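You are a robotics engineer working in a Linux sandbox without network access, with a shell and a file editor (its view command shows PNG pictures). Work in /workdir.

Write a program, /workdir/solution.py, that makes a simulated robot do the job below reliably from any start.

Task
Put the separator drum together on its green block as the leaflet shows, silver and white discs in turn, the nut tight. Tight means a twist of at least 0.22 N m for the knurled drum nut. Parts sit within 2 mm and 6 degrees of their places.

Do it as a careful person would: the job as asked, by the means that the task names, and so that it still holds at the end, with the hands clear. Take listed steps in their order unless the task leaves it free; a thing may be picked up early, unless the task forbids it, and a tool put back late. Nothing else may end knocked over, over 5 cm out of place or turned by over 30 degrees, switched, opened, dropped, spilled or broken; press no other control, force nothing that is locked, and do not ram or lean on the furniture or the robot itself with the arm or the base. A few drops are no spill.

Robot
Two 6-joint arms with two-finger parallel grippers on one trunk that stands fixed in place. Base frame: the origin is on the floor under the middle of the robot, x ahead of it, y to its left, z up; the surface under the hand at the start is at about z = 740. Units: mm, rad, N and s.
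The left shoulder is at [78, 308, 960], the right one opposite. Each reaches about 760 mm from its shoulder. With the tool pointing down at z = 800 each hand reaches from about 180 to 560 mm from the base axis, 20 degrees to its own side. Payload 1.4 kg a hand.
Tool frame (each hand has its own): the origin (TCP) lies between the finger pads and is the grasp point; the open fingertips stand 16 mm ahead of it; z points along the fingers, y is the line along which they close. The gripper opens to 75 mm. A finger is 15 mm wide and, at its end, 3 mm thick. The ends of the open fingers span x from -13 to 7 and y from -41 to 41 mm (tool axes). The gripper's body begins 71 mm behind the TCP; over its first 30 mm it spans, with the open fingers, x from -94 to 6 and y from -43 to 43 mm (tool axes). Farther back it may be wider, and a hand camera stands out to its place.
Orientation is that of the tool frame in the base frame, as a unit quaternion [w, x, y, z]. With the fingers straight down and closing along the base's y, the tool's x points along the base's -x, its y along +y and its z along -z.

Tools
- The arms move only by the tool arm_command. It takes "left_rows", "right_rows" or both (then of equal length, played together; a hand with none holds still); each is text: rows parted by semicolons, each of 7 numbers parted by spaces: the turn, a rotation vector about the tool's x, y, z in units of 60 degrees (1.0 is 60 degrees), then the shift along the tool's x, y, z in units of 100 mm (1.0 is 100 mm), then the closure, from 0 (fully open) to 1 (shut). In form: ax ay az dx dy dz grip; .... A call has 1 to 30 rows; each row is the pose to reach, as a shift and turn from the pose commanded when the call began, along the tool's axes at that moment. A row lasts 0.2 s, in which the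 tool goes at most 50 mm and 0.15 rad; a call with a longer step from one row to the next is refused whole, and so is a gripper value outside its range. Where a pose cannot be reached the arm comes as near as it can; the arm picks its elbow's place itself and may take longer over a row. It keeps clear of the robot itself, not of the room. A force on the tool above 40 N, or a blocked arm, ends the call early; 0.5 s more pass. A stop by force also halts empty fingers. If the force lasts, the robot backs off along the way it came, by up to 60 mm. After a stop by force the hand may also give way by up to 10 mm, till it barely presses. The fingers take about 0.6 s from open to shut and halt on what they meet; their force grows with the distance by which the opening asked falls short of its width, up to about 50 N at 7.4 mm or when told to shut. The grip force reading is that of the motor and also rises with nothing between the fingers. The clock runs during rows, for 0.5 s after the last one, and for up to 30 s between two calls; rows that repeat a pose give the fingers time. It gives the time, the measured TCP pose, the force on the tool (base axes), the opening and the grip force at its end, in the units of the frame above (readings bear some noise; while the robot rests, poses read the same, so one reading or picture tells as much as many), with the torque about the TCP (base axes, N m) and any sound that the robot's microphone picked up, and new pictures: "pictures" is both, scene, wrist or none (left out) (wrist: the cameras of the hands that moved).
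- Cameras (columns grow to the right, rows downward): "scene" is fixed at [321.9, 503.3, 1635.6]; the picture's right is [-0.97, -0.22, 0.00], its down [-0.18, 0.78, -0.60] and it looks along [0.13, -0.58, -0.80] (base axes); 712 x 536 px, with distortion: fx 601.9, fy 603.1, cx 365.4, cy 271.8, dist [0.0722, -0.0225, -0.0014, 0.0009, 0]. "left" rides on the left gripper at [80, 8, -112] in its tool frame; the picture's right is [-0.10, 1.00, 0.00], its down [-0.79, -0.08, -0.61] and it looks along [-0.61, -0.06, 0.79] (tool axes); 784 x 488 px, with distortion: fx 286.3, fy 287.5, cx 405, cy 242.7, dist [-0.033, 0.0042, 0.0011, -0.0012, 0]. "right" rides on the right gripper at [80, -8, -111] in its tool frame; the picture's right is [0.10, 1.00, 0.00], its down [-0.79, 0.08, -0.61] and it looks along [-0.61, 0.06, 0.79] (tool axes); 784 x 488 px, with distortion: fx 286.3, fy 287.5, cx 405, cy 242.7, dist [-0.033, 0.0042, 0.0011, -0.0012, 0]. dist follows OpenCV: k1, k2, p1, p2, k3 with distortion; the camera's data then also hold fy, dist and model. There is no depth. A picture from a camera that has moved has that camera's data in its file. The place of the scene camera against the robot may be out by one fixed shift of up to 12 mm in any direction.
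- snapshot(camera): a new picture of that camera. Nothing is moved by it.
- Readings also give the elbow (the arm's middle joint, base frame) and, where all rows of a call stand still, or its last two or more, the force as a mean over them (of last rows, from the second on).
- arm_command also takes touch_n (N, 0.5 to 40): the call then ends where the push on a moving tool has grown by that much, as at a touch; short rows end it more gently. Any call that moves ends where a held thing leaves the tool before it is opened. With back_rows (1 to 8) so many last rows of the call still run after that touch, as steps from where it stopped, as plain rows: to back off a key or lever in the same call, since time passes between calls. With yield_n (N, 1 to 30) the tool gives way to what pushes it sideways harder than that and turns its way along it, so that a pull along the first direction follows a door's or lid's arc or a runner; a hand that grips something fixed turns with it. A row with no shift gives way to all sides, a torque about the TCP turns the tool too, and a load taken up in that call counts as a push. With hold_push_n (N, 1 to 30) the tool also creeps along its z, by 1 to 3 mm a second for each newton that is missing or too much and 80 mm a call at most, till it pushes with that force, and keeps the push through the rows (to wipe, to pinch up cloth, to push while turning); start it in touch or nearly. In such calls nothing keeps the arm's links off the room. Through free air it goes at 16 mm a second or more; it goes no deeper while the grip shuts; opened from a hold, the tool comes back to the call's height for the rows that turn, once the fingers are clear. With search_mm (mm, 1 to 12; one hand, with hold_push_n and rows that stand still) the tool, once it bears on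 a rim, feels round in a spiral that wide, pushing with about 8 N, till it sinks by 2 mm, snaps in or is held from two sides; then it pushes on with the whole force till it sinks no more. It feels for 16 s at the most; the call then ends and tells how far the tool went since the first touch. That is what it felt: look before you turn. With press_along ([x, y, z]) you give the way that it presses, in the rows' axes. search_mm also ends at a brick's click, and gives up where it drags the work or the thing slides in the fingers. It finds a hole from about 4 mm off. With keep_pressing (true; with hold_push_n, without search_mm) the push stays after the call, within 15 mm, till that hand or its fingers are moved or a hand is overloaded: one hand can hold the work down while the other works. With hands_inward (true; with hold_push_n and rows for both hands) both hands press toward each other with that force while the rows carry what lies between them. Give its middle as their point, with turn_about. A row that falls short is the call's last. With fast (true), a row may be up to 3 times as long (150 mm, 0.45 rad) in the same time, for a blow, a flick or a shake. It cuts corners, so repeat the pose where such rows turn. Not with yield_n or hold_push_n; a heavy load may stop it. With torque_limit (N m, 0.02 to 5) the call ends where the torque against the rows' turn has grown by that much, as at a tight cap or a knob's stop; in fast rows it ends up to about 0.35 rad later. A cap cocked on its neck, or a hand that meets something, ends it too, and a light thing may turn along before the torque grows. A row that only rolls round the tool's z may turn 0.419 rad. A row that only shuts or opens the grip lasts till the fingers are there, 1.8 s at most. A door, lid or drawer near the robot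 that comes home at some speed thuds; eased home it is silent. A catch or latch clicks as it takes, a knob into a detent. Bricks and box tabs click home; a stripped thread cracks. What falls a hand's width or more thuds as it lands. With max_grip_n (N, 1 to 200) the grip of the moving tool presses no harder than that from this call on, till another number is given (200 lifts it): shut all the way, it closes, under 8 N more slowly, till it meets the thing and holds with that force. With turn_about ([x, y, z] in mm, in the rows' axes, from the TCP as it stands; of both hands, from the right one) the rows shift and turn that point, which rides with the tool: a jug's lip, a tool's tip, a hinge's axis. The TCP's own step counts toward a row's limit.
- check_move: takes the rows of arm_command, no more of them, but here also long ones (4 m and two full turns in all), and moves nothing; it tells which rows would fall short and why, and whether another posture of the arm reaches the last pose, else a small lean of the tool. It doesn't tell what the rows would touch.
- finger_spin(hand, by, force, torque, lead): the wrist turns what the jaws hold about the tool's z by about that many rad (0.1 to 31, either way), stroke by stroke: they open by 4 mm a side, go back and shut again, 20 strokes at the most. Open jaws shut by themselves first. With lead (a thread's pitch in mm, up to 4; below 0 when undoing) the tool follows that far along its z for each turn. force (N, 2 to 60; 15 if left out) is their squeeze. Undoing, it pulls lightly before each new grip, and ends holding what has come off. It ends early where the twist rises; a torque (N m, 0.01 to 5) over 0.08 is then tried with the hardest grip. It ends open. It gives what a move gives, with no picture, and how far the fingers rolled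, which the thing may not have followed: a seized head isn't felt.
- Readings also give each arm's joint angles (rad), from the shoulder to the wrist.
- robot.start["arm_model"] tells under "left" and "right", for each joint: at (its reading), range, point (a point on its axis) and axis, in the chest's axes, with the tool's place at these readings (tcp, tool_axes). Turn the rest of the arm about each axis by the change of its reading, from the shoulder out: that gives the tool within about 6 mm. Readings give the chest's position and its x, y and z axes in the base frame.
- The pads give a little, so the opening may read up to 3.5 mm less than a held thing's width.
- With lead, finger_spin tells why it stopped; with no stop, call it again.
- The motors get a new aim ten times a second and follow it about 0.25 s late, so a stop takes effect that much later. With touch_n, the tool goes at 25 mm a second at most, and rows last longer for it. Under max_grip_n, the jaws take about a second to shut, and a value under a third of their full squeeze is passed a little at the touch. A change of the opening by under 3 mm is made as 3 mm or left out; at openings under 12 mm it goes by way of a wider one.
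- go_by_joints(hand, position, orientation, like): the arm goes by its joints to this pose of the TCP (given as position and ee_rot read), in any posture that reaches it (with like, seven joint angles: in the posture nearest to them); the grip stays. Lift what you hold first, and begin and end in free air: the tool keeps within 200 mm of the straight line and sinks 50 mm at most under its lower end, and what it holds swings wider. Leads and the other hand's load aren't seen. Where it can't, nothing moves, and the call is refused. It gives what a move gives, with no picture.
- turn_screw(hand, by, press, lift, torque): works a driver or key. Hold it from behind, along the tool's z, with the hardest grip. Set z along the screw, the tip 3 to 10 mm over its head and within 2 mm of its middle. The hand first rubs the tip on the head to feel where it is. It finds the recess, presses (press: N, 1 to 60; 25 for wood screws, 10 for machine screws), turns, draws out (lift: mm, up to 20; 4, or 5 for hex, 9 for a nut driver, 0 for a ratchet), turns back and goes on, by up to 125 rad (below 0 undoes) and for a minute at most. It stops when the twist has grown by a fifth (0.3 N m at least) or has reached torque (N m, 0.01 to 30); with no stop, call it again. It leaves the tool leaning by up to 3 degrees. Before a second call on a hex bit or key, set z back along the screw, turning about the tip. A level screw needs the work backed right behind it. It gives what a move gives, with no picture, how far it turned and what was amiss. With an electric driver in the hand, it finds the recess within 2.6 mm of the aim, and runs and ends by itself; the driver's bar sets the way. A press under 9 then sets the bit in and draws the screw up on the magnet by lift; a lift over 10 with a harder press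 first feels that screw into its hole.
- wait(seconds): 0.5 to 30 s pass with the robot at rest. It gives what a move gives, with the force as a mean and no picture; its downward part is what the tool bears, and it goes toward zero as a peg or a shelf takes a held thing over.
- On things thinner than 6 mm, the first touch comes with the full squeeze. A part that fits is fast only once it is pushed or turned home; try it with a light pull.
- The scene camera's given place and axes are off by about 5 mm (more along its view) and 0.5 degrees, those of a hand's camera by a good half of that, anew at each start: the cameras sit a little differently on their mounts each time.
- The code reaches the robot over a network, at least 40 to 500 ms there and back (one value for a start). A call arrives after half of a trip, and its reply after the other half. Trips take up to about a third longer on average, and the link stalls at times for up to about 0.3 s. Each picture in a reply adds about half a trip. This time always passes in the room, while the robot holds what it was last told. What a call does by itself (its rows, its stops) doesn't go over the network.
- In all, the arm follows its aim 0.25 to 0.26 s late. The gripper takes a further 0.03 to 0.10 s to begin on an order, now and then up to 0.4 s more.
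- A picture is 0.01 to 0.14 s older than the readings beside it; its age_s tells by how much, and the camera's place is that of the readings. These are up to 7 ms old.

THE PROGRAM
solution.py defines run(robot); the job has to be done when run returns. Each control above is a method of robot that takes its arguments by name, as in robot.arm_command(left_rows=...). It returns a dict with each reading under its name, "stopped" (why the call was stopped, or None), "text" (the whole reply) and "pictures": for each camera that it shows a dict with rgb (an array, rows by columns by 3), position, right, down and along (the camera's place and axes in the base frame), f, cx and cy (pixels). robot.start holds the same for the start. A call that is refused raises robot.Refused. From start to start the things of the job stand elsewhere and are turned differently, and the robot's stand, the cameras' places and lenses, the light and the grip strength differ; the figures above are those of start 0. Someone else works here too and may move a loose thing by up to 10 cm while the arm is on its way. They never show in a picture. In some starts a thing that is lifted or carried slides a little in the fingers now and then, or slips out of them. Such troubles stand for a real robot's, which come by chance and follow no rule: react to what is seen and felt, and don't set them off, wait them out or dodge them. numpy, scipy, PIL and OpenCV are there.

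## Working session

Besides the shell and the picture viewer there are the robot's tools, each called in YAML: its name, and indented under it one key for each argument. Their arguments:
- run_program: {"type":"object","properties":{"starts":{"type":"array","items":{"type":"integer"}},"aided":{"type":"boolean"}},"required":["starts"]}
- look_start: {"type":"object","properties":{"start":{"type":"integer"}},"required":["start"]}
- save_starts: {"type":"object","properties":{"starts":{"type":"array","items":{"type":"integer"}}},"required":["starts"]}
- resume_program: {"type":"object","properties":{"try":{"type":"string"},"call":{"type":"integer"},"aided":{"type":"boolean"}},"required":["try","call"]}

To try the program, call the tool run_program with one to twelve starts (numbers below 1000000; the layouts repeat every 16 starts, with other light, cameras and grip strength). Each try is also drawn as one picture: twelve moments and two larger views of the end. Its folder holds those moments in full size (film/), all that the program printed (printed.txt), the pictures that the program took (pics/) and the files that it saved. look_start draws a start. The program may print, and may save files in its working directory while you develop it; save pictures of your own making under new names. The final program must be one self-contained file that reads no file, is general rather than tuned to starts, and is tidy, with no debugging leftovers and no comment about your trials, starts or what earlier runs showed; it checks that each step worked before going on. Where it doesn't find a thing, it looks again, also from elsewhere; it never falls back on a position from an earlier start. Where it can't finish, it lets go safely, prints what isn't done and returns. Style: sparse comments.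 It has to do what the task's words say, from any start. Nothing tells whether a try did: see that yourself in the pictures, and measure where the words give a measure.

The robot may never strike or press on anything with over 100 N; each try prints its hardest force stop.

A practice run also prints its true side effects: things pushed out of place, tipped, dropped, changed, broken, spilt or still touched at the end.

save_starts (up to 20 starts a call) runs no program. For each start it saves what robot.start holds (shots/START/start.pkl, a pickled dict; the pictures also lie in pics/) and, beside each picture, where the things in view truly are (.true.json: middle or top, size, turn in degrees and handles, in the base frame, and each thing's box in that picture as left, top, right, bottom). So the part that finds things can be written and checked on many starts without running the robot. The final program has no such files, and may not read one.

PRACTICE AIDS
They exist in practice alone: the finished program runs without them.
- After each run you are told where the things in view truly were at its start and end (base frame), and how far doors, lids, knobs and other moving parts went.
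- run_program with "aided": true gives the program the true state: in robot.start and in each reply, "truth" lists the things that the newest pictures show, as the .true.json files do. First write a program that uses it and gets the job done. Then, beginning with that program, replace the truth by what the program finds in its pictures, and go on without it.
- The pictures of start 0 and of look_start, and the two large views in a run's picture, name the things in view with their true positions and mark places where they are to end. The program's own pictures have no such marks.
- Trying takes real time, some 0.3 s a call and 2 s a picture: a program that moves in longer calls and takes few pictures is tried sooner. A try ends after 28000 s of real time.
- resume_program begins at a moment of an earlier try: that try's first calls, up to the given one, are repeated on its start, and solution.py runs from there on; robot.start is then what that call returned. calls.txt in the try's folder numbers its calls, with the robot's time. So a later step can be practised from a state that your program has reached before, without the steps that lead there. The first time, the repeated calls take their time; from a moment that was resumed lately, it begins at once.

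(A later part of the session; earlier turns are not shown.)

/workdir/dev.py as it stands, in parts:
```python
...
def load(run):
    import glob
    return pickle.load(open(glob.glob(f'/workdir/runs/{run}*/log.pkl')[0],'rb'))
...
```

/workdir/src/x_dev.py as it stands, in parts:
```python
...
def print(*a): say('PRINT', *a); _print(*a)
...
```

```bash
cd /workdir && cat src/d_hand.py src/e_job.py
```

```text
# ---------------------------------------------------------------- the arms

STIFFNESS = np.array([80.0, 80.0, 80.0, 5.0, 5.0, 5.0]) * 1000
SAG = np.array([0, -5, -2.5, -0.7, 0, 0]) / 1000
FRICTION = np.array([7, 24.5, 18.5, 16, 12, 12.5]) / 1000
BACKLASH = np.array([3, 2, 0.5, 0.7, 2, 1]) / 1000
DRIFT = np.array([2.5, 2.5, 2.5, 4, 4, 4]) / 1000
MID_POSTURE = np.array([0, 0.7, 1.2, 0.9, 1.57, 0])
FULLY_OPEN = 75.0


class Interrupted(Trouble):
    pass


class Arm:
    """Knows where the tool truly is and drives it there against friction and backlash.

    The belief holds its joints' offsets, their slopes, their slow drift and the shift of its base.
    """

    def __init__(self, robot, side, belief):
        self.robot, self.side, self.belief = robot, side, belief
        self.chain = Chain(robot.start, side)
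        self.errors, self.shift, self.play = np.zeros((3, 6)), np.zeros(3), np.zeros(6)
        belief.enrol(self, np.r_[0.008, 0.015, 0.015, 0.045, 0.025, 0.035, np.full(6, 0.006), DRIFT, 12, 4, 4])
        self.q = self.chain.at.copy()
        self.aim, self.way = self.q.copy(), np.zeros(6)
        self.closure, self.held = 0.0, None
        self.read(robot.start)
        self.lens = self.mount(robot.start)

    def offsets(self, q):
        return self.errors[0] + self.errors[1] * (q - MID_POSTURE) + self.errors[2]

    def correct(self, change):
        self.errors += change[:18].reshape(3, 6)
        self.shift += change[18:]
        self.joints = self.q + self.offsets(self.q) + self.play
        pose, self.J = self.chain.forward(self.joints)
        self.pose = pose + self.shift

    def jacobian(self, point):
        J, twists = np.zeros((6, len(self.belief.P))), about(self.J, point - self.pose.p)
        J[:, self.index] = np.hstack([twists, twists * (self.q - MID_POSTURE), twists, np.eye(6, 3)])
        return J

    def told_pose(self, reply):
        w, x, y, z = reply[self.side + "_ee_rot"]
        return Pose(Rotation.from_quat([x, y, z, w]).as_matrix(), reply[self.side + "_position"])

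    def read(self, reply):
        q = np.array(reply[self.side + "_joint angles"])[JOINTS]
        pose, J = self.chain.forward(q)
        q += np.linalg.pinv(J[:3]) @ (reply[self.side + "_position"] - pose.p)
        play = np.clip(self.play - (q - self.q), -BACKLASH, BACKLASH)
        keep = np.exp(-np.abs(q - self.q).max() / 0.4)
        self.belief.loosen(self.index[12:18], np.hypot(DRIFT * np.sqrt(1 - keep ** 2), 0.25 * (play - self.play)), keep)
        self.errors[2] *= keep
        self.q, self.play, self.reply = q, play, reply
        self.opening = reply[self.side + "_opening"]
        self.correct(np.zeros(21))

    def mount(self, reply):
        """Finds how the camera sits on the hand from the outlines of the fingers."""
        view = View(reply["pictures"][self.side])
        told = self.told_pose(reply).inverse() @ view.camera
        points, tangents = (np.vstack(column) for column in zip(*finger_edges(self.opening)))
        prior, off = np.diag([1 / 2.5 ** 2] * 3 + [1 / 0.004 ** 2] * 3), np.zeros(6)
        for reach in (14, 12, 10, 8, 6, 5, 4, 3, 3, 2, 2, 1.5, 1.5):
            view.camera = told.nudged(off)
            uv, normals = view.trace(points, tangents)
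            offset, strength = view.edge_near(uv, normals, reach)
            push = -np.einsum("ni,nij->nj", normals, view.gradient(points))
            J = np.c_[push, np.cross(points - view.camera.p, push)]
            weight = strength / (1 + (offset / (reach / 3)) ** 2)
            off = np.linalg.solve(J.T @ (J * weight[:, None]) + prior, J.T @ (weight * (offset + J @ off)))
        if np.mean((np.abs(offset) < 1) & (strength > 0.2)) < 0.55:
            return Node(self.belief, self, told, [3, 3, 3, 0.005, 0.005, 0.005])
        return Node(self.belief, self, told.nudged(off), [0.6, 0.4, 0.6, 0.003, 0.003, 0.003])

    def hulls(self):
        return [self.pose.out(hull) for hull in hand_hulls(self.opening)]

    def view(self, picture):
        view = View(picture)
        view.camera = self.lens.pose
        view.blank(self.hulls(), 3)
        return view

    def heading(self, point):
        return bearing(point - self.chain.points[0])

    def solve(self, goal, margin=0.05, seed=None):
        """The true joint angles for a pose, or None where it is out of reach."""
        if seed is None:
            seed = MID_POSTURE + [np.radians(self.heading(goal.p)) * self.chain.axes[0, 2], 0, 0, 0, 0, 0]
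        joints = self.chain.inverse(goal + -self.shift, seed)
        return joints if joints is not None and self.chain.room(joints - self.offsets(joints)) > margin else None

    def solve_leaning(self, goal, seed):
        """Leans the fingers outward as far as it takes to reach the goal's place."""
        across = turn(self.heading(goal.p)) @ [0, -1, 0]
        for lean in np.radians(np.arange(0, 45, 1.5)):
            joints = self.solve(Pose(rot(across * lean) @ goal.R, goal.p), 0.04, seed)
            if joints is not None:
                return joints
        raise Trouble(f"the {self.side} hand cannot reach {np.round(goal.p)}")

    def lead(self, way, joints=None, wrench=np.zeros(6)):
        """How far the aim must lead the joints for them to go that way, to bear the load and to exert the wrench."""
        pose, J = self.chain.forward(self.joints if joints is None else joints)
        torque, lead = J.T @ wrench, SAG + way * FRICTION
        if self.held:
            lever = pose.R @ self.held.local.out(UP * self.held.shape.height / 3)
            torque = torque + about(J, lever)[2] * self.held.kind.weight
        lead[1] *= (norm((pose.p - self.chain.points[0])[:2]) - 58) / 392
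        return lead + torque / STIFFNESS

    def aim_for(self, joints, wrench):
        reading = joints - self.offsets(joints - self.errors[0]) + self.way * BACKLASH
        return reading + self.lead(self.way, joints, wrench)

    def send(self, aims, **options):
        poses = [self.chain.forward(self.aim)[0]]
        steps = []
        for last, aim in zip([self.aim, *aims], aims):
            gap = np.abs(self.chain.forward(aim)[0].minus(poses[-1]))
            count = int(max(norm(gap[:3]) / 44, norm(gap[3:]) / 0.13)) + 1
            steps += [last + (aim - last) * (i + 1) / count for i in range(count)]
            poses += [self.chain.forward(step)[0] for step in steps[-count:]]
        for first in range(0, len(steps), 30):
            rows = [poses[first].inverse() @ pose for pose in poses[first + 1:first + 31]]
            text = ";".join(" ".join(f"{x:.6f}" for x in (*rotvec(row.R) * 3 / np.pi, *row.p / 100, self.closure)) for row in rows)
            reply = self.robot.arm_command(**{self.side + "_rows": text}, **options)
            self.aim = steps[first + len(rows) - 1]
            self.read(reply)
            if reply["stopped"] or "out of reach" in reply["text"]:
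                self.regain()
                raise Interrupted(reply["stopped"] or f"the {self.side} hand fell short")

    def regain(self):
        """A call that ends early leaves the aim unknown, so it is set anew where the arm stands."""
        place = {"position": self.reply[self.side + "_position"], "orientation": self.reply[self.side + "_ee_rot"]}
        self.aim, self.way = self.q.copy(), np.zeros(6)
        self.read(self.robot.go_by_joints(hand=self.side, like=self.reply[self.side + "_joint angles"], **place))

    def move(self, *goals, speed=30.0, wrench=np.zeros(6), **options):
        """Goes through the goals in straight lines at up to speed mm a row, exerting the wrench at each."""
        aims, start, joints, turning = [], self.pose, self.joints, self.joints.copy()
        for goal in goals:
            gap = goal.minus(start)
            length = max(norm(gap[:3]), 280 * norm(gap[3:]))
            if length < 0.5 and goal is not goals[-1]:
                continue
            count = int(1.5 * length / speed) + 2
            for share in (1 - np.cos(np.pi * np.arange(1, count + 1) / count)) / 2:
                joints = self.solve_leaning(start.nudged(gap * share), joints)
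                moved = np.where(np.abs(joints - turning) > 0.0006, joints - turning, 0)
                self.way, turning = np.where(moved != 0, np.sign(moved), self.way), turning + moved
                aims.append(self.aim_for(joints, share * wrench))
            aims += aims[-1:] * 2
            start = goal
        self.send(aims, **options)

    def turns_to(self, local, target):
        """The turns of the shoulder and the wrist's two bends that bring a point of the hand to the target."""
        point = self.pose.out(local)
        levers = about(self.J, point - self.pose.p)[:3, [1, 3, 4]]
        return np.linalg.solve(levers, target - point), norm(levers.T)

    def miss(self, local, target):
        """By how much the point would pass the target if the shoulder alone were lowered."""
        turns, levers = self.turns_to(local, target)
        return norm((turns * levers)[1:])

    def trim(self, local, target, within):
        """Slow steps stick and jump, so the wrist is tapped into line with short pulses."""
        extra, last = np.zeros(2), np.zeros(2)
        for _ in range(10):
            turns, levers = (values[1:] for values in self.turns_to(local, target))
            wanted = np.sign(turns) * (np.abs(turns) * levers > 0.7 * within)
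            if norm(turns * levers) < within:
                break
            extra = np.where(turns * last <= 0, 0, extra + 0.35 * (np.abs(turns) > 0.65 * np.abs(last)))
            pulse, last, self.way = np.zeros(6), turns * np.abs(wanted), np.zeros(6)
            pulse[3:5] = wanted * (1.35 + extra + np.minimum(np.abs(turns) / [0.006, 0.004], 2.5))
            self.send([self.q + self.lead(pulse), self.q + self.lead(0)])

    def dip(self, local, height, slack):
        """Lowers a point of the hand to the height by the shoulder alone; tells whether it came within the slack."""
        lever = -about(self.J, self.pose.R @ local)[2, 1]
        shoulder = np.array([0, 1, 0, 0, 0, 0])
        aim = self.q + self.lead(shoulder) - shoulder * max(0, 2 - slack) / lever
        self.way, most = 1.0 * shoulder, np.inf
        for _ in range(4):
            left = self.pose.out(local)[2] - height
            if left > slack:
                aims = [aim + share * shoulder * min(left, most) / lever for share in (0.25, 0.5, 0.75, 1, 1)]
                self.send(aims)
                aim, most = aims[-1], 3.0
        return self.pose.out(local)[2] - height <= slack

    def shake(self, size, beats=8):
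        """Rocks the wrist about its aim, which frees a part that sticks."""
        aim, a = self.aim, np.arange(beats) * np.pi / 2
        swings = size * np.linspace(1, 0.4, beats)[:, None] * np.c_[np.zeros((beats, 3)), np.cos(a), 1.5 * np.sin(a), np.cos(a)]
        self.send([*(aim + swings), aim])

    def set_opening(self, width, force=200):
        self.closure = 1 - min(width, FULLY_OPEN) / FULLY_OPEN
        self.send([self.aim] * 3, max_grip_n=force)


# ---------------------------------------------------------------- the job

TIP = np.array([0.0, 0.0, 15.5])
CLEAR = 868.0
STATIONS = [("right", 400, -270, 20), ("left", 400, 230, 20), ("right", 420, -80, 20), ("left", 420, 60, 20),
            ("right", 480, -170, 25), ("right", 340, -400, 15), ("left", 340, 380, 15), ("right", 480, -370, 25),
            ("left", 480, 330, 25), ("right", 300, -170, 5), ("left", 300, 130, 5)]


class Lost(Trouble):
    pass


def hand_at(point, heading, pitch):
    """The hand's pose with the middle between its fingertips at the point."""
    R = tool_axes(heading, pitch)
    return Pose(R, point - R @ TIP)


def hand_points(opening):
    camera = np.array([(x, y, z) for x in (64, 96) for y in (-24, 0, 24) for z in (-96, -128)], float)
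    body = np.array([(x, y, -71) for x in (6, -44, -94) for y in (-46, -15, 15, 46)], float)
    return np.vstack([*hand_hulls(opening)[:-1], camera, body])


class Job:
    def __init__(self, robot):
        self.robot, self.world = robot, World()
        self.arms = {side: Arm(robot, side, self.world.belief) for side in ("right", "left")}

    def other(self, arm):
        return self.arms["left" if arm.side == "right" else "right"]

    # -- looking

    def look(self, arm):
        arm.send([arm.aim], pictures="wrist")
        self.other(arm).read(arm.reply)
        for thing in self.world.things:
            if thing.parent is None:
                thing.loosen([0.1, 0.1, 0, 0, 0, 0.001])
            elif thing.parent in self.arms.values():
                thing.loosen([0.15, 0.05, 0.15, 0.003, 0.008, 0.003])
        self.world.belief.loosen(arm.index[12:18], np.full(6, 0.0005))
        view = arm.view(arm.reply["pictures"][arm.side])
        view.blank(self.other(arm).hulls(), 5)
        self.world.observe(view, arm.lens)
        return view

    def missing(self, kinds):
        return [kind for kind in kinds if len(self.world.all(kind)) < kind.count]

    def survey(self, kinds):
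        for side, x, y, pitch in STATIONS:
            if not self.missing(kinds):
                break
            arm = self.arms[side]
            self.travel(arm, hand_at(np.array([x, y, 905.0]), 0.5 * arm.heading(np.array([x, y, 0])), pitch))
            view = self.look(arm)
            for kind in self.missing(KINDS):
                self.world.discover(view, arm.lens, kind)

    # -- moving

    def raised(self, arm, pose):
        lowest = pose.out(TIP)[2] - 3
        if arm.held:
            lowest = min(lowest, (pose @ arm.held.local).p[2] + (30 if arm.held.kind is BOTTOM else 0))
        return pose + UP * max(0, CLEAR - lowest)

    def park(self, arm):
        place = np.array([310, 390 if arm.side == "left" else -390, 930.0])
        if norm(arm.pose.out(TIP) - place) > 30:
            arm.move(self.raised(arm, arm.pose), hand_at(place, arm.heading(place), 10), speed=40)

    def travel(self, arm, goal, beside=False):
        other = self.other(arm)
        if not beside and norm(other.pose.p - goal.p) < 300:
            self.park(other)
        arm.move(self.raised(arm, arm.pose), self.raised(arm, goal), goal, speed=25 if arm.held else 40)

    def clearance(self, pose, opening, but=()):
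        """The least gap between the hand at a pose and the things."""
        points, least = pose.out(hand_points(opening)), 30.0
        for thing in self.world.things:
            if thing not in but:
                local = thing.pose.into(points)
                radius = np.where((thing.kind is BOTTOM) & (local[:, 2] > 30), 7, thing.shape.radius)
                least = min(least, np.maximum(norm(local[:, :2]) - radius, local[:, 2] - thing.shape.height).min())
        return least

    def grasp_pose(self, thing, heading, pitch):
        return hand_at(thing.pose.out(UP * thing.kind.low), heading, pitch)

    def plan(self, thing, seats, pitches=(20, 15, 25, 30, 35, 40, 45)):
        """Arm, heading and pitch with which the thing can be taken and brought to the seats."""
        kind, options = thing.kind, []
        for arm in self.arms.values():
            for rank, pitch in enumerate(pitches):
                places = [hand_at(seat + UP * kind.low, arm.heading(seat), pitch) for seat in seats]
                if any(arm.solve(pose, 0.1) is None for pose in places):
                    continue
                for swing in (0, 15, -15, 30, -30, 50, -50, 70, -70):
                    heading = arm.heading(thing.pose.p) + swing
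                    pose = self.grasp_pose(thing, heading, pitch)
                    if all(arm.solve(pose + UP * rise, 0.08) is not None for rise in (0, 70)):
                        gap = self.clearance(pose, min(kind.width + 22, FULLY_OPEN), [thing])
                        cost = 3 * rank + abs(swing) / 6 + 4 * max(0, 10 - gap) + norm(pose.p - arm.chain.points[0]) / 20
                        options.append((cost, arm, heading, pitch))
        if not options:
            raise Trouble(f"the {kind.name} is out of reach")
        return min(options, key=lambda option: option[0])[1:]

    # -- taking and carrying

    def pick(self, arm, thing, heading, pitch):
        kind = thing.kind
        rise = max(kind.shape.height - kind.low + 14, 38)
        self.travel(arm, self.grasp_pose(thing, heading, pitch) + UP * rise)
        arm.set_opening(max(kind.width + 22, 55))
        thing.loosen([1.5, 1.5, 0, 0, 0, 0])
        self.look(arm)
        if not thing.seen:
            raise Lost(f"the {kind.name} is not where it was")
        arm.move(self.grasp_pose(thing, heading, pitch) + UP * 12, speed=12)
        self.look(arm)
        if not thing.seen:
            raise Lost(f"the {kind.name} is not where it was")
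        arm.move(self.grasp_pose(thing, heading, pitch), speed=6)
        arm.set_opening(0, kind.squeeze)
        thing.hand_to(arm)
        thing.local.p[1] = 0
        thing.loosen([1, 1, 1, 0.03, 0.05, 0.03])
        arm.held = thing
        arm.move(arm.pose + UP * 30, speed=8)
        self.look(arm)

    def carrying(self, arm, point, heading):
        """The hand's pose that holds its part upright with its base at the point."""
        axis = arm.held.local.R[:, 2]
        side = unit(np.array([0, 1, 0]) - axis * axis[1])
        R = turn(heading) @ np.array([np.cross(side, axis), side, axis])
        return Pose(R, point - R @ arm.held.local.p)

    # -- fitting

    def line_up(self, arm, pose_at, local, target, within, gap=5.0):
        """Hovers so that the shoulder alone would bring a point of the hand to the target; all three are functions."""
        placed = False
        for _ in range(5):
            miss = arm.miss(local(), target())
            if not placed or miss > 3.5 or not -3 < arm.pose.out(local())[2] - target()[2] - gap < 6:
                arc = about(arm.J, target() - arm.pose.p)[:3, 1]
                arm.move(pose_at(target() + arc / arc[2] * gap), speed=10)
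                placed, miss = True, arm.miss(local(), target())
            elif miss < 1.3 * within:
                break
            if miss < 3.5:
                arm.trim(local(), target(), within)
            self.look(arm)

    def enter(self, arm, mouth, base, height, heading, gap=5.0, depth=5.0, within=0.45):
        """Lines the held part's mouth up with a point on the base's axis and lowers it past that point."""
        part = arm.held
        for attempt in range(4):
            self.line_up(arm, lambda point: self.carrying(arm, point - UP * mouth, heading),
                         lambda: part.local.out(UP * mouth), lambda: base.pose.out(UP * height), within, gap)
            level = base.pose.out(UP * height)[2] - depth
            if arm.dip(part.local.out(UP * mouth), level - 1, 2.5):
                return
            arm.shake(0.04)
            if part.pose.out(UP * mouth)[2] < level + 1.5:
                return
            arm.move(arm.pose + UP * (gap + 4), speed=8)
            part.loosen([1, 0.3, 1, 0.02, 0.05, 0.02])
            base.loosen([0.7, 0.7, 0.1, 0.01, 0.01, 0])
            self.look(arm)
        raise Trouble(f"the {part.kind.name} does not go on")

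    def lower(self, arm, base, height, heading):
        """Lets the held part down the base's axis; returns by how much it stays above the height."""
        part, shaken = arm.held, 0
        while (left := base.pose.into(part.pose.p)[2] - height) > 1.5 and shaken < 3:
            step = min(left, 20)
            arm.move(self.carrying(arm, base.pose.out(UP * (height + left - step)), heading), speed=8)
            if base.pose.into(part.pose.p)[2] - height > left - 0.5 * step:
                arm.shake(0.04)
                shaken += 1
        return left

    def release(self, arm, base, height, doubt=2.0):
        part = arm.held
        arm.set_opening(part.kind.width + 16)
        arm.held = None
        part.reset(base, upright(UP * height, part.pose.yaw - base.pose.yaw), [0.7, 0.7, doubt, 0.01, 0.01, 0.001])
        arm.move(self.raised(arm, arm.pose), speed=15)

    def foot_scores(self, view, bottom):
        """For each degree of the foot's turn against the bottom's frame, how well its corners fit the picture."""
        scores = []
        for yaw in range(90):
            pose = (bottom.seen.pose if bottom.seen else bottom.pose) @ upright([0, 0, 0], yaw)
            points, tangents, _ = view.outline(FOOT, pose, [(bottom.shape, pose)])
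            offset, strength = view.edge_near(*view.trace(pose.out(points), tangents @ pose.R.T), 1.5)
            match, post = strength * np.exp(-(offset / 0.8) ** 2), np.abs(tangents[:, 2]) > 0.5
            scores.append(match[post].sum() / 15 + 0.5 * match[~post].sum() / max(len(match), 1))
        return np.array(scores)
```

```bash
cd /workdir && cat src/x_dev.py x3lib.py; echo ------; cat x4.py | tail -n +$(wc -l < x3lib.py); cat mk.sh ev.sh
```

```text
import pickle, time, traceback
np.set_printoptions(precision=1, suppress=True, linewidth=200)
LOG, EVENTS = [], []
NAMES = {'green drum block': BLOCK, 'drum bottom': BOTTOM, 'rubber sealing ring': RING, 'disc holder': HOLDER, 'silver disc': DISC, 'white disc': DISC, 'red dividing cone': CONE, 'drum cover': COVER, 'knurled drum nut': NUT}
_print = print
def say(*a): EVENTS.append('%3d ' % len(LOG) + ' '.join(str(x) for x in a))
def print(*a): say('PRINT', *a); _print(*a)
class Spy:
    def __init__(s, robot): s.robot, s.start, s.Refused = robot, robot.start, robot.Refused; s.keep('start', {}, robot.start)
    def keep(s, name, kw, r):
        c = dict(r); c['pictures'] = {k: dict(p, rgb=cv2.imencode('.png', p['rgb'])[1]) for k, p in (r.get('pictures') or {}).items()}
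        LOG.append((name, kw, c)); s.last = r
    def __getattr__(s, name):
        def call(**kw):
            r = getattr(s.robot, name)(**kw); s.keep(name, kw, r)
            extra = [l for l in r['text'].split('\n') if not l.startswith(('t:', 'left_', 'right_', 'chest', 'picture', 'Picture', 'right joints allow', 'left joints allow'))]
            if r['stopped'] or extra: say('!!', name, r['stopped'], extra)
            return r
        return call
def truth_of(thing, truth):
    c = thing.pose.out(UP * thing.shape.height / 2); ts = [t for t in truth or [] if NAMES.get(t['name']) is thing.kind]
    return min(ts, key=lambda t: norm(c - t['centre'])) if ts else None
def _wrap(cls, name, after):
    f = getattr(cls, name)
    def g(self, *a, **k):
        ctx = dict(pose=self.pose) if cls is Arm else {}
        r = f(self, *a, **k); after(self, r, ctx, *a, **k); return r
    setattr(cls, name, g)
def _moved(arm, r, ctx, *goals, **k):
    say('move', arm.side[0], 't%.0f' % arm.reply['t'], goals[-1].p, 'd', goals[-1].p - ctx['pose'].p, 'err', arm.pose.minus(goals[-1]) * [1, 1, 1, 57, 57, 57], 'lag', ((arm.aim - arm.q) * 1000).round().astype(int), k or '')
_wrap(Arm, 'move', _moved)
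_wrap(Arm, 'set_opening', lambda arm, r, ctx, *a: say('grip', arm.side[0], a, arm.opening, arm.reply[arm.side + '_grasp_force'], 'shift', arm.pose.p - ctx['pose'].p))
SHOTS = []
_look = Job.look
def look(self, arm, *a, **k):
    before = arm.pose; v = _look(self, arm, *a, **k); truth = self.robot.last.get('truth'); W = self.world
    say('look', arm.side[0], 'jump', arm.pose.p - before.p, ' '.join('%s%d/%d' % (t.kind.name.split()[-1][:3], 100 * t.seen.score, t.seen.strain) for t in W.things if t.seen))
    b = W.all(BLOCK); tb = b and truth_of(b[0], truth)
    for a in self.arms.values():
        if a.held:
            h = a.held; t = truth_of(h, truth)
            say('  held', h.kind.name, 'seen' if h.seen else 'UNSEEN', 'local', h.local.p, 'at', h.pose.p, 'tilt %.1f' % h.pose.tilt, 'open', a.opening, *(('true tilt', t['tilt'], 'err', h.pose.out(UP * h.shape.height / 2) - t['centre'] - (b[0].pose.p + 12 * UP - tb['centre'] if tb else 0)) if t else ()))
    SHOTS.append((len(LOG) - 1, arm.side, (v.camera.R, v.camera.p), cv2.imencode('.png', v.free)[1], [(t.kind.name, t.pose.R, t.pose.p, bool(t.seen)) for t in W.things]))
    return v
Job.look = look
def dump():
    pickle.dump((LOG, SHOTS), open('log.pkl', 'wb')); open('events.txt', 'w').write('\n'.join(EVENTS) + '\n')
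def guarded(f):
    def run(robot):
        try: f(Spy(robot))
        except Exception: say(traceback.format_exc()); _print(traceback.format_exc()[-600:])
        finally: dump()
    return run
_wrap(Arm, 'dip', lambda arm, r, ctx, local, z, slack: say('dip', r, '%.1f -> %.1f' % (ctx['pose'].out(local)[2] - z, arm.pose.out(local)[2] - z), arm.pose.out(local) - ctx['pose'].out(local), 'lag', ((arm.aim - arm.q) * 1000).round().astype(int)))
_wrap(Arm, 'shake', lambda arm, r, ctx, *a: say('shake', arm.pose.p - ctx['pose'].p))
def _trim(arm, local, target, within, f=Arm.trim):
    m, n = arm.miss(local, target), len(LOG); f(arm, local, target, within); say('trim %.2f -> %.2f in %d' % (m, arm.miss(local, target), len(LOG) - n))
Arm.trim = _trim
def report(J, thing):
    truth = J.robot.last.get('truth'); t = truth_of(thing, truth); k = truth_of(J.world.all(BLOCK)[0], truth)
    say('== REPORT', thing.kind.name, 'seen' if thing.seen else 'UNSEEN', 'local', thing.local.p, 'tilt %.1f' % thing.local.tilt, t and (t['name'], np.array(t['centre']) - (k['centre'] if k else 0), t['foot_top_z'], t['tilt'], t['yaw'], t['size']))
import io, os
_GLOBAL = {k: v for k, v in list(globals().items()) if isinstance(v, (type, Kind)) and getattr(v, '__module__', '') == Job.__module__}
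class _P(pickle.Pickler):
    def persistent_id(s, o):
        if isinstance(o, Spy): return 'robot'
        if isinstance(o, Round) or isinstance(o, Blocky):
            for k, v in _GLOBAL.items():
                if isinstance(v, Kind) and v.shape is o: return 'shape:' + k
        for k, v in _GLOBAL.items():
            if v is o: return k
def checkpoint(J):
    n = BASE[0] + len(LOG) - 1; f = io.BytesIO(); _P(f).dump(J); open('ck%d.pkl' % n, 'wb').write(f.getvalue()); say('CHECKPOINT call', n)
BASE = [0]
def restore(robot, path):
    class U(pickle.Unpickler):
        def persistent_load(s, k): return robot if k == 'robot' else _GLOBAL[k[6:]].shape if k.startswith('shape:') else _GLOBAL[k]
    BASE[0] = int(path.split('ck')[-1][:-4])
    J = U(open('/workdir/runs/' + path, 'rb')).load()
    for t in J.world.things:
        if not hasattr(t, 'excess'): t.excess = Excess(J.world.belief, 0.15 / min(t.shape.radius, 40)); t.loosen([1.5, 1.5, 1.5, 0, 0, 0])
    return J
def excess(J): say('EXCESS', ' '.join('%s %.2f(%.2f)' % (t.kind.name.split()[-1][:3], 100 * t.excess.share, 100 * J.world.belief.P[t.excess.index[0], t.excess.index[0]] ** .5) for t in J.world.things))
def bottom(J):
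    W=J.world; b=W.all(BOTTOM)[0]; k=W.all(BLOCK)[0]
    arm,h,p=J.plan(b,[k.pose.p+UP*16,k.pose.p+UP*110],(30,35,40)); say(arm.side,h,p)
    J.pick(arm,b,h,p); o=J.other(arm); hd=arm.heading(k.pose.p); away=1 if arm.side=='right' else -1
    J.travel(arm,J.carrying(arm,k.pose.p+UP*62,hd)); J.look(arm)
    ho=o.heading(k.pose.p)
    J.travel(o,hand_at(np.r_[(k.pose.p-turn(ho)@[105,0,0])[:2],805],ho,48),beside=True); sc=0
    for sw in (0,15,30):
        if sw: arm.move(J.carrying(arm,k.pose.p+UP*62,hd+away*sw))
        s=J.foot_scores(J.look(o),b); sc=sc+s; t=truth_of(b,J.robot.last['truth'])
        say('foot',s.argmax(),sc.argmax(),sc.max(),'true',(t['yaw']-b.pose.yaw)%90)
    J.park(o)
    need=wrap(k.pose.yaw-b.pose.yaw-sc.argmax()+away*30,90); hd+=need; say('need',need)
    arm.move(J.carrying(arm,k.pose.p+UP*50,hd)); J.look(arm)
    J.enter(arm,0,k,23.7,hd); say('left',J.lower(arm,k,16.4,hd)); J.release(arm,k,16.4); J.look(arm); report(J,b)
def part(J,thing,mouths,seat,drop):
    b=J.world.all(BOTTOM)[0]
    arm,h,p=J.plan(thing,[b.pose.p+UP*seat,b.pose.p+UP*112]); say('PLAN',thing.kind.name,arm.side,h,p)
    J.pick(arm,thing,h,p); hd=arm.heading(b.pose.p)
    J.travel(arm,J.carrying(arm,b.pose.p+UP*112,hd)); J.look(arm)
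    for mouth,height,kw in mouths:
        if height-mouth<60: J.lower(arm,b,height-mouth+12,hd); J.look(arm)
        J.enter(arm,mouth,b,height,hd,**kw)
    say('left',J.lower(arm,b,seat+drop,hd)); J.look(arm); J.release(arm,b,seat,3); J.look(arm); report(J,thing)
def nudge(J,arm,t,b):
    off=(t.pose.p-b.pose.p)*[1,1,0]; hd=arm.heading(b.pose.p)
    hd+=np.clip(wrap(bearing(off)+90-hd,180),-40,40); side=turn(hd)@[0,1,0]; side*=np.sign(side@off); p=25
    corner=TIP+[6.5,0,0]
    tgt=lambda: b.pose.out(UP*14.6)-3.5*side-turn(hd)@[3,0,0]
    R=tool_axes(hd,p)
    arm.move(J.raised(arm,arm.pose),speed=15); arm.set_opening(75); J.travel(arm,Pose(R,tgt()+UP*25-R@corner)); J.look(arm)
    J.line_up(arm,lambda pt: Pose(R,pt-R@corner),lambda: corner,tgt,0.8,7)
    arm.dip(corner,tgt()[2],0.6); arm.set_opening(64); t.loosen([1.5,1.5,1,.03,.03,0]); b.loosen([.7,.7,.1,.005,.005,0]); J.look(arm); arm.set_opening(75); J.look(arm); report(J,t)
    arm.move(J.raised(arm,arm.pose),speed=15)
------
    arm.move(J.raised(arm,arm.pose),speed=15)
def twist(arm):
    tau=(arm.aim-arm.q-arm.lead(arm.way))*STIFFNESS
    w=np.linalg.solve(arm.J.T,tau); return tau/1000, w[:3], w[3:]/1000
@guarded
def run(robot):
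    J=restore(robot,'022_start0/ck499.pkl'); W=J.world
    t=W.all(NUT)[0]; b=W.all(BOTTOM)[0]; arm=J.arms['right']; hd=arm.heading(b.pose.p); o=J.other(arm)
    np.set_printoptions(precision=2)
    arm.move(hand_at(t.pose.out(UP*3.5),hd+25,20),speed=30); J.look(arm)
    arm.set_opening(0)
    for i in range(12):
        arm.move(hand_at(t.pose.out(UP*3.5),hd+23-2*i-(i>7)*(i-7)*6,20),speed=5); tau,f,m=twist(arm); say('TW',i,'%.1f'%(bearing(arm.pose.R[:,1])-90-hd),tau,f,m,arm.reply['right_moment']); J.look(arm)
    arm.move(arm.pose); arm.set_opening(44); J.look(arm)
cd /workdir; cat src/a_arm.py src/b_vision.py src/c_world.py src/d_hand.py src/e_job.py src/x_dev.py $1 > solution.py; python3 -m py_compile solution.py
# ev.sh RUN [from [to]] : compact events
awk -v a=${2:-0} -v b=${3:-99999} '($1+0>=a && $1+0<=b) || $1+0==0' /workdir/runs/$1*/events.txt | sed -E "s/ dis[0-9]+\/[0-9]+//g; s/ +/ /g; s/\[ /[/g; s/\{'speed.*//; s/ lag \[[^]]*\]$LAG//" | cut -c1-190
```

View /workdir/start0/pics/000_scene.png

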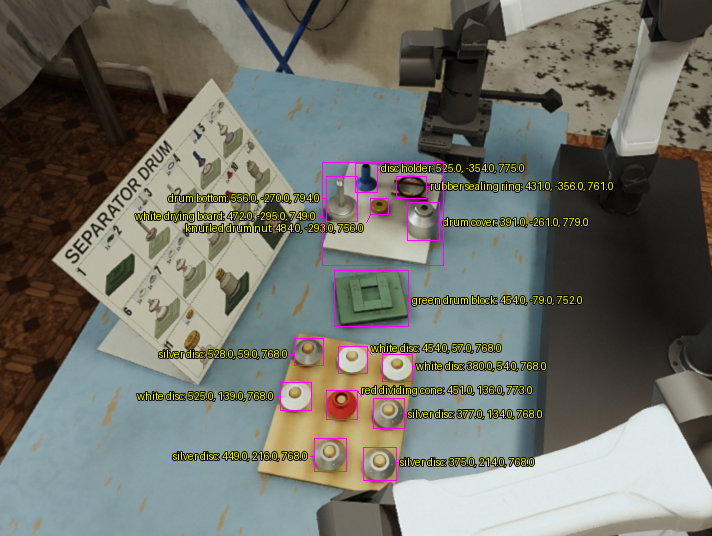

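```bash
cd /workdir && ls runs runs/016_start0 | head -80; cat show.py tr.py dev.py t1.py; python3 - <<'E'
import json,glob
f=glob.glob('shots/0/pics/*scene.true.json')[0]
d=json.load(open(f)); 
for t in (d if isinstance(d,list) else d.get('things',d)): print(t)
E
```

```text
runs:
002_start0
003_start0
004_start0
004_start1
004_start7
005_start0
005_start10
005_start4
006_start0
007_start0
008_start3
009_start3
010_start0
011_start0
012_start0
013_start0
014_start0
014_start3
014_start6
015_start0
016_start0
017_start0
018_start0
019_start0
020_start0
021_start0
022_start0
023_start0

runs/016_start0:
calls.txt
ck304.pkl
ck328.pkl
ck355.pkl
events.txt
film
film.png
log.pkl
pics
printed.txt
solution.py
from dev import *
# show.py run kind half scale overlay n1 n2 ...
run,kind,half,scale,over=sys.argv[1],sys.argv[2],int(sys.argv[3]),float(sys.argv[4]),int(sys.argv[5]); L,S=load(run); ims=[]
for n in sys.argv[6:]:
    v,T=shot(L,S,int(n)); items=[(k.shape,p) for k,p,_ in T]
    for o in ([0,1] if over==2 else [over]):
        im=draw(v,items,scale) if o else cv2.resize(v.rgb,None,fx=scale,fy=scale,interpolation=cv2.INTER_CUBIC)
        if kind!='all':
            k,p,_=[t for t in T if kind in t[0].name][0]; c=v.project(p.out(UP*k.shape.height*.5)); c=np.clip(c,half,[784-half,488-half])
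            x0,y0=((c-half)*scale).astype(int); im=im[y0:y0+int(2*half*scale),x0:x0+int(2*half*scale)][::-1,::-1].copy()
        else: im=im[:int(360*scale)].copy()
        cv2.putText(im,n,(5,18),0,.6,(255,255,0),2); ims.append(im)
mont(ims,'v/a.png',cols=max(1,min(len(ims),1600//ims[0].shape[1])))
from dev import *
# tr.py RUN n0 n1 names... : truth per look
L,S=load(sys.argv[1])
for n,(name,kw,r) in enumerate(L,1):
    if int(sys.argv[2])<=n<=int(sys.argv[3]) and r.get('truth') and r['pictures']:
        print(n,' | '.join('%s %s z%s t%d y%d'%(t['name'].split()[-1],' '.join('%d'%x for x in t['centre']),'-'.join('%d'%x for x in t['foot_top_z']),t['tilt'],t['yaw']) for t in r['truth'] if any(k in t['name'] for k in sys.argv[4:])))
import pickle,json,time,sys,os
exec(''.join(open('/workdir/src/'+f).read() for f in ('a_arm.py','b_vision.py','c_world.py','d_hand.py','e_job.py') if os.path.exists('/workdir/src/'+f)))
from mont import mont
np.set_printoptions(precision=2,suppress=True,linewidth=200)
NAMES={'green drum block':BLOCK,'drum bottom':BOTTOM,'rubber sealing ring':RING,'disc holder':HOLDER,'silver disc':DISC,'white disc':DISC,'red dividing cone':CONE,'drum cover':COVER,'knurled drum nut':NUT}
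def draw(v,items,scale=1,col=(255,0,255)):
    im=np.clip(v.smooth,0,255).astype(np.uint8); im[v.free==0]=im[v.free==0]//2+np.array([40,0,0],np.uint8)
    im=cv2.resize(im,None,fx=scale,fy=scale,interpolation=cv2.INTER_CUBIC)
    for i,(sh,po) in enumerate(items):
        P,_,_=v.outline(sh,po,items[:i]+items[i+1:])
        for u in v.project(po.out(P)): cv2.circle(im,tuple(np.round((u+.5)*scale-.5).astype(int)),1 if scale>2 else 0,col,-1)
    return im
def err(thing,truth):
    c=thing.pose.out(UP*thing.shape.height/2); ts=[t for t in truth if NAMES.get(t['name']) is thing.kind]
    if not ts: return None,None
    t=min(ts,key=lambda t:norm(c-t['centre'])); return c-t['centre'],t
class Fake:
    def __init__(s,start): s.start=start
KN={k.name:k for k in KINDS}
def load(run):
    import glob
    return pickle.load(open(glob.glob(f'/workdir/runs/{run}*/log.pkl')[0],'rb'))
def picture(LOG,i,side): 
    p=dict(LOG[i][2]['pictures'][side]); p['rgb']=cv2.imdecode(p['rgb'],1); return p
def shot(LOG,SHOTS,n):
    """n = the number shown in events.txt"""
    i,side,cam,free,things=[s for s in SHOTS if s[0]==n-1][0]
    p=picture(LOG,i,side); v=View(p); v.camera=Pose(*cam); v.free=cv2.imdecode(free,0); v.rgb=p['rgb']; v.truth=LOG[i][2].get('truth')
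    return v,[(KN[t[0]],Pose(t[1],t[2]),t[3]) for t in things]
from dev import *
ims=[]
for s in map(int,sys.argv[1:]):
    st=pickle.load(open(f'shots/{s}/start.pkl','rb')); truth=sum([json.load(open(f'shots/{s}/pics/000_{c}.true.json')) for c in('scene','left','right')],[]) if 0 else []
    for c in('scene','left','right'):
        t=json.load(open(f'shots/{s}/pics/000_{c}.true.json')); truth+=t if isinstance(t,list) else t['things']
    W=World(); arms=[Arm(Fake(st),side,W.belief) for side in('right','left')]; t0=time.time()
    for a in arms:
        v=a.view(st['pictures'][a.side]); W.observe(v,a.lens)
        for k in KINDS:
            if len(W.all(k))<k.count: W.discover(v,a.lens,k)
        v.camera=a.lens.pose; ims.append(draw(v,W.bodies())[:350])
        print(s,a.side,[(t.kind.name[-6:],round(t.seen.score,2)) for t in W.things if t.seen])
    print('  %.1fs'%(time.time()-t0),[(t.kind.name[-4:],err(t,truth)[0].round().astype(int).tolist()) for t in W.things if err(t,truth)[0] is not None])
mont(ims,'v/a.png')
{'name': 'green drum block', 'centre': [454.0, -79.0, 752.0], 'size': [120.0, 100.0, 24.0], 'yaw': -158.0, 'tilt': 0, 'foot_top_z': [740.0, 764.0], 'box': [334, 270, 408, 326]}
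{'name': 'drum bottom', 'centre': [556.0, -270.0, 794.0], 'size': [64.0, 64.0, 89.0], 'yaw': -19.0, 'tilt': 0, 'foot_top_z': [750.0, 839.0], 'box': [326, 176, 357, 221]}
{'name': 'rubber sealing ring', 'centre': [431.0, -356.0, 761.0], 'size': [59.0, 59.0, 4.0], 'yaw': 1.0, 'tilt': 0, 'foot_top_z': [759.0, 763.0], 'box': [396, 176, 426, 198]}
{'name': 'disc holder', 'centre': [525.0, -354.0, 775.0], 'size': [46.0, 44.0, 50.0], 'yaw': 1.0, 'tilt': 0, 'foot_top_z': [750.0, 800.0], 'box': [355, 163, 377, 192]}
{'name': 'silver disc', 'centre': [377.0, 134.0, 768.0], 'size': [48.0, 47.0, 12.0], 'yaw': 2.0, 'tilt': 0, 'foot_top_z': [762.0, 774.0], 'box': [373, 398, 404, 428]}
{'name': 'white disc', 'centre': [380.0, 54.0, 768.0], 'size': [48.0, 47.0, 12.0], 'yaw': 2.0, 'tilt': 0, 'foot_top_z': [762.0, 774.0], 'box': [382, 354, 412, 381]}
{'name': 'silver disc', 'centre': [449.0, 216.0, 768.0], 'size': [48.0, 47.0, 12.0], 'yaw': 2.0, 'tilt': 0, 'foot_top_z': [762.0, 774.0], 'box': [314, 438, 346, 471]}
{'name': 'white disc', 'centre': [525.0, 139.0, 768.0], 'size': [48.0, 47.0, 12.0], 'yaw': 2.0, 'tilt': 0, 'foot_top_z': [762.0, 774.0], 'box': [280, 382, 311, 410]}
{'name': 'silver disc', 'centre': [528.0, 59.0, 768.0], 'size': [48.0, 47.0, 12.0], 'yaw': 2.0, 'tilt': 0, 'foot_top_z': [762.0, 774.0], 'box': [294, 338, 323, 365]}
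{'name': 'white disc', 'centre': [454.0, 57.0, 768.0], 'size': [48.0, 47.0, 12.0], 'yaw': 2.0, 'tilt': 0, 'foot_top_z': [762.0, 774.0], 'box': [338, 346, 367, 373]}
{'name': 'silver disc', 'centre': [375.0, 214.0, 768.0], 'size': [48.0, 47.0, 12.0], 'yaw': 2.0, 'tilt': 0, 'foot_top_z': [762.0, 774.0], 'box': [363, 447, 396, 480]}
{'name': 'red dividing cone', 'centre': [451.0, 136.0, 773.0], 'size': [48.0, 47.0, 22.0], 'yaw': 2.0, 'tilt': 0, 'foot_top_z': [762.0, 784.0], 'box': [326, 390, 357, 419]}
{'name': 'drum cover', 'centre': [391.0, -261.0, 779.0], 'size': [59.0, 59.0, 58.0], 'yaw': -64.0, 'tilt': 0, 'foot_top_z': [750.0, 808.0], 'box': [407, 202, 439, 240]}
{'name': 'knurled drum nut', 'centre': [484.0, -293.0, 756.0], 'size': [35.0, 35.0, 13.0], 'yaw': 1.0, 'tilt': 0, 'foot_top_z': [750.0, 763.0], 'box': [370, 198, 388, 214]}
{'name': 'white drying board', 'centre': [472.0, -295.0, 749.0], 'size': [200.0, 240.0, 19.0], 'yaw': 1.0, 'tilt': 0, 'foot_top_z': [740.0, 759.0], 'box': [322, 162, 443, 265]}
{'name': 'noodle machine crank', 'centre': [574.0, 644.0, 927.0], 'handles': [[574.0, 526.0, 865.0]], 'moves': 'turns', 'axis': [0.0, -1.0, 0.0], 'pivot': [574.0, 579.0, 945.0], 'now': 0.0, 'shut_open': [0.0, 360.0]}
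```

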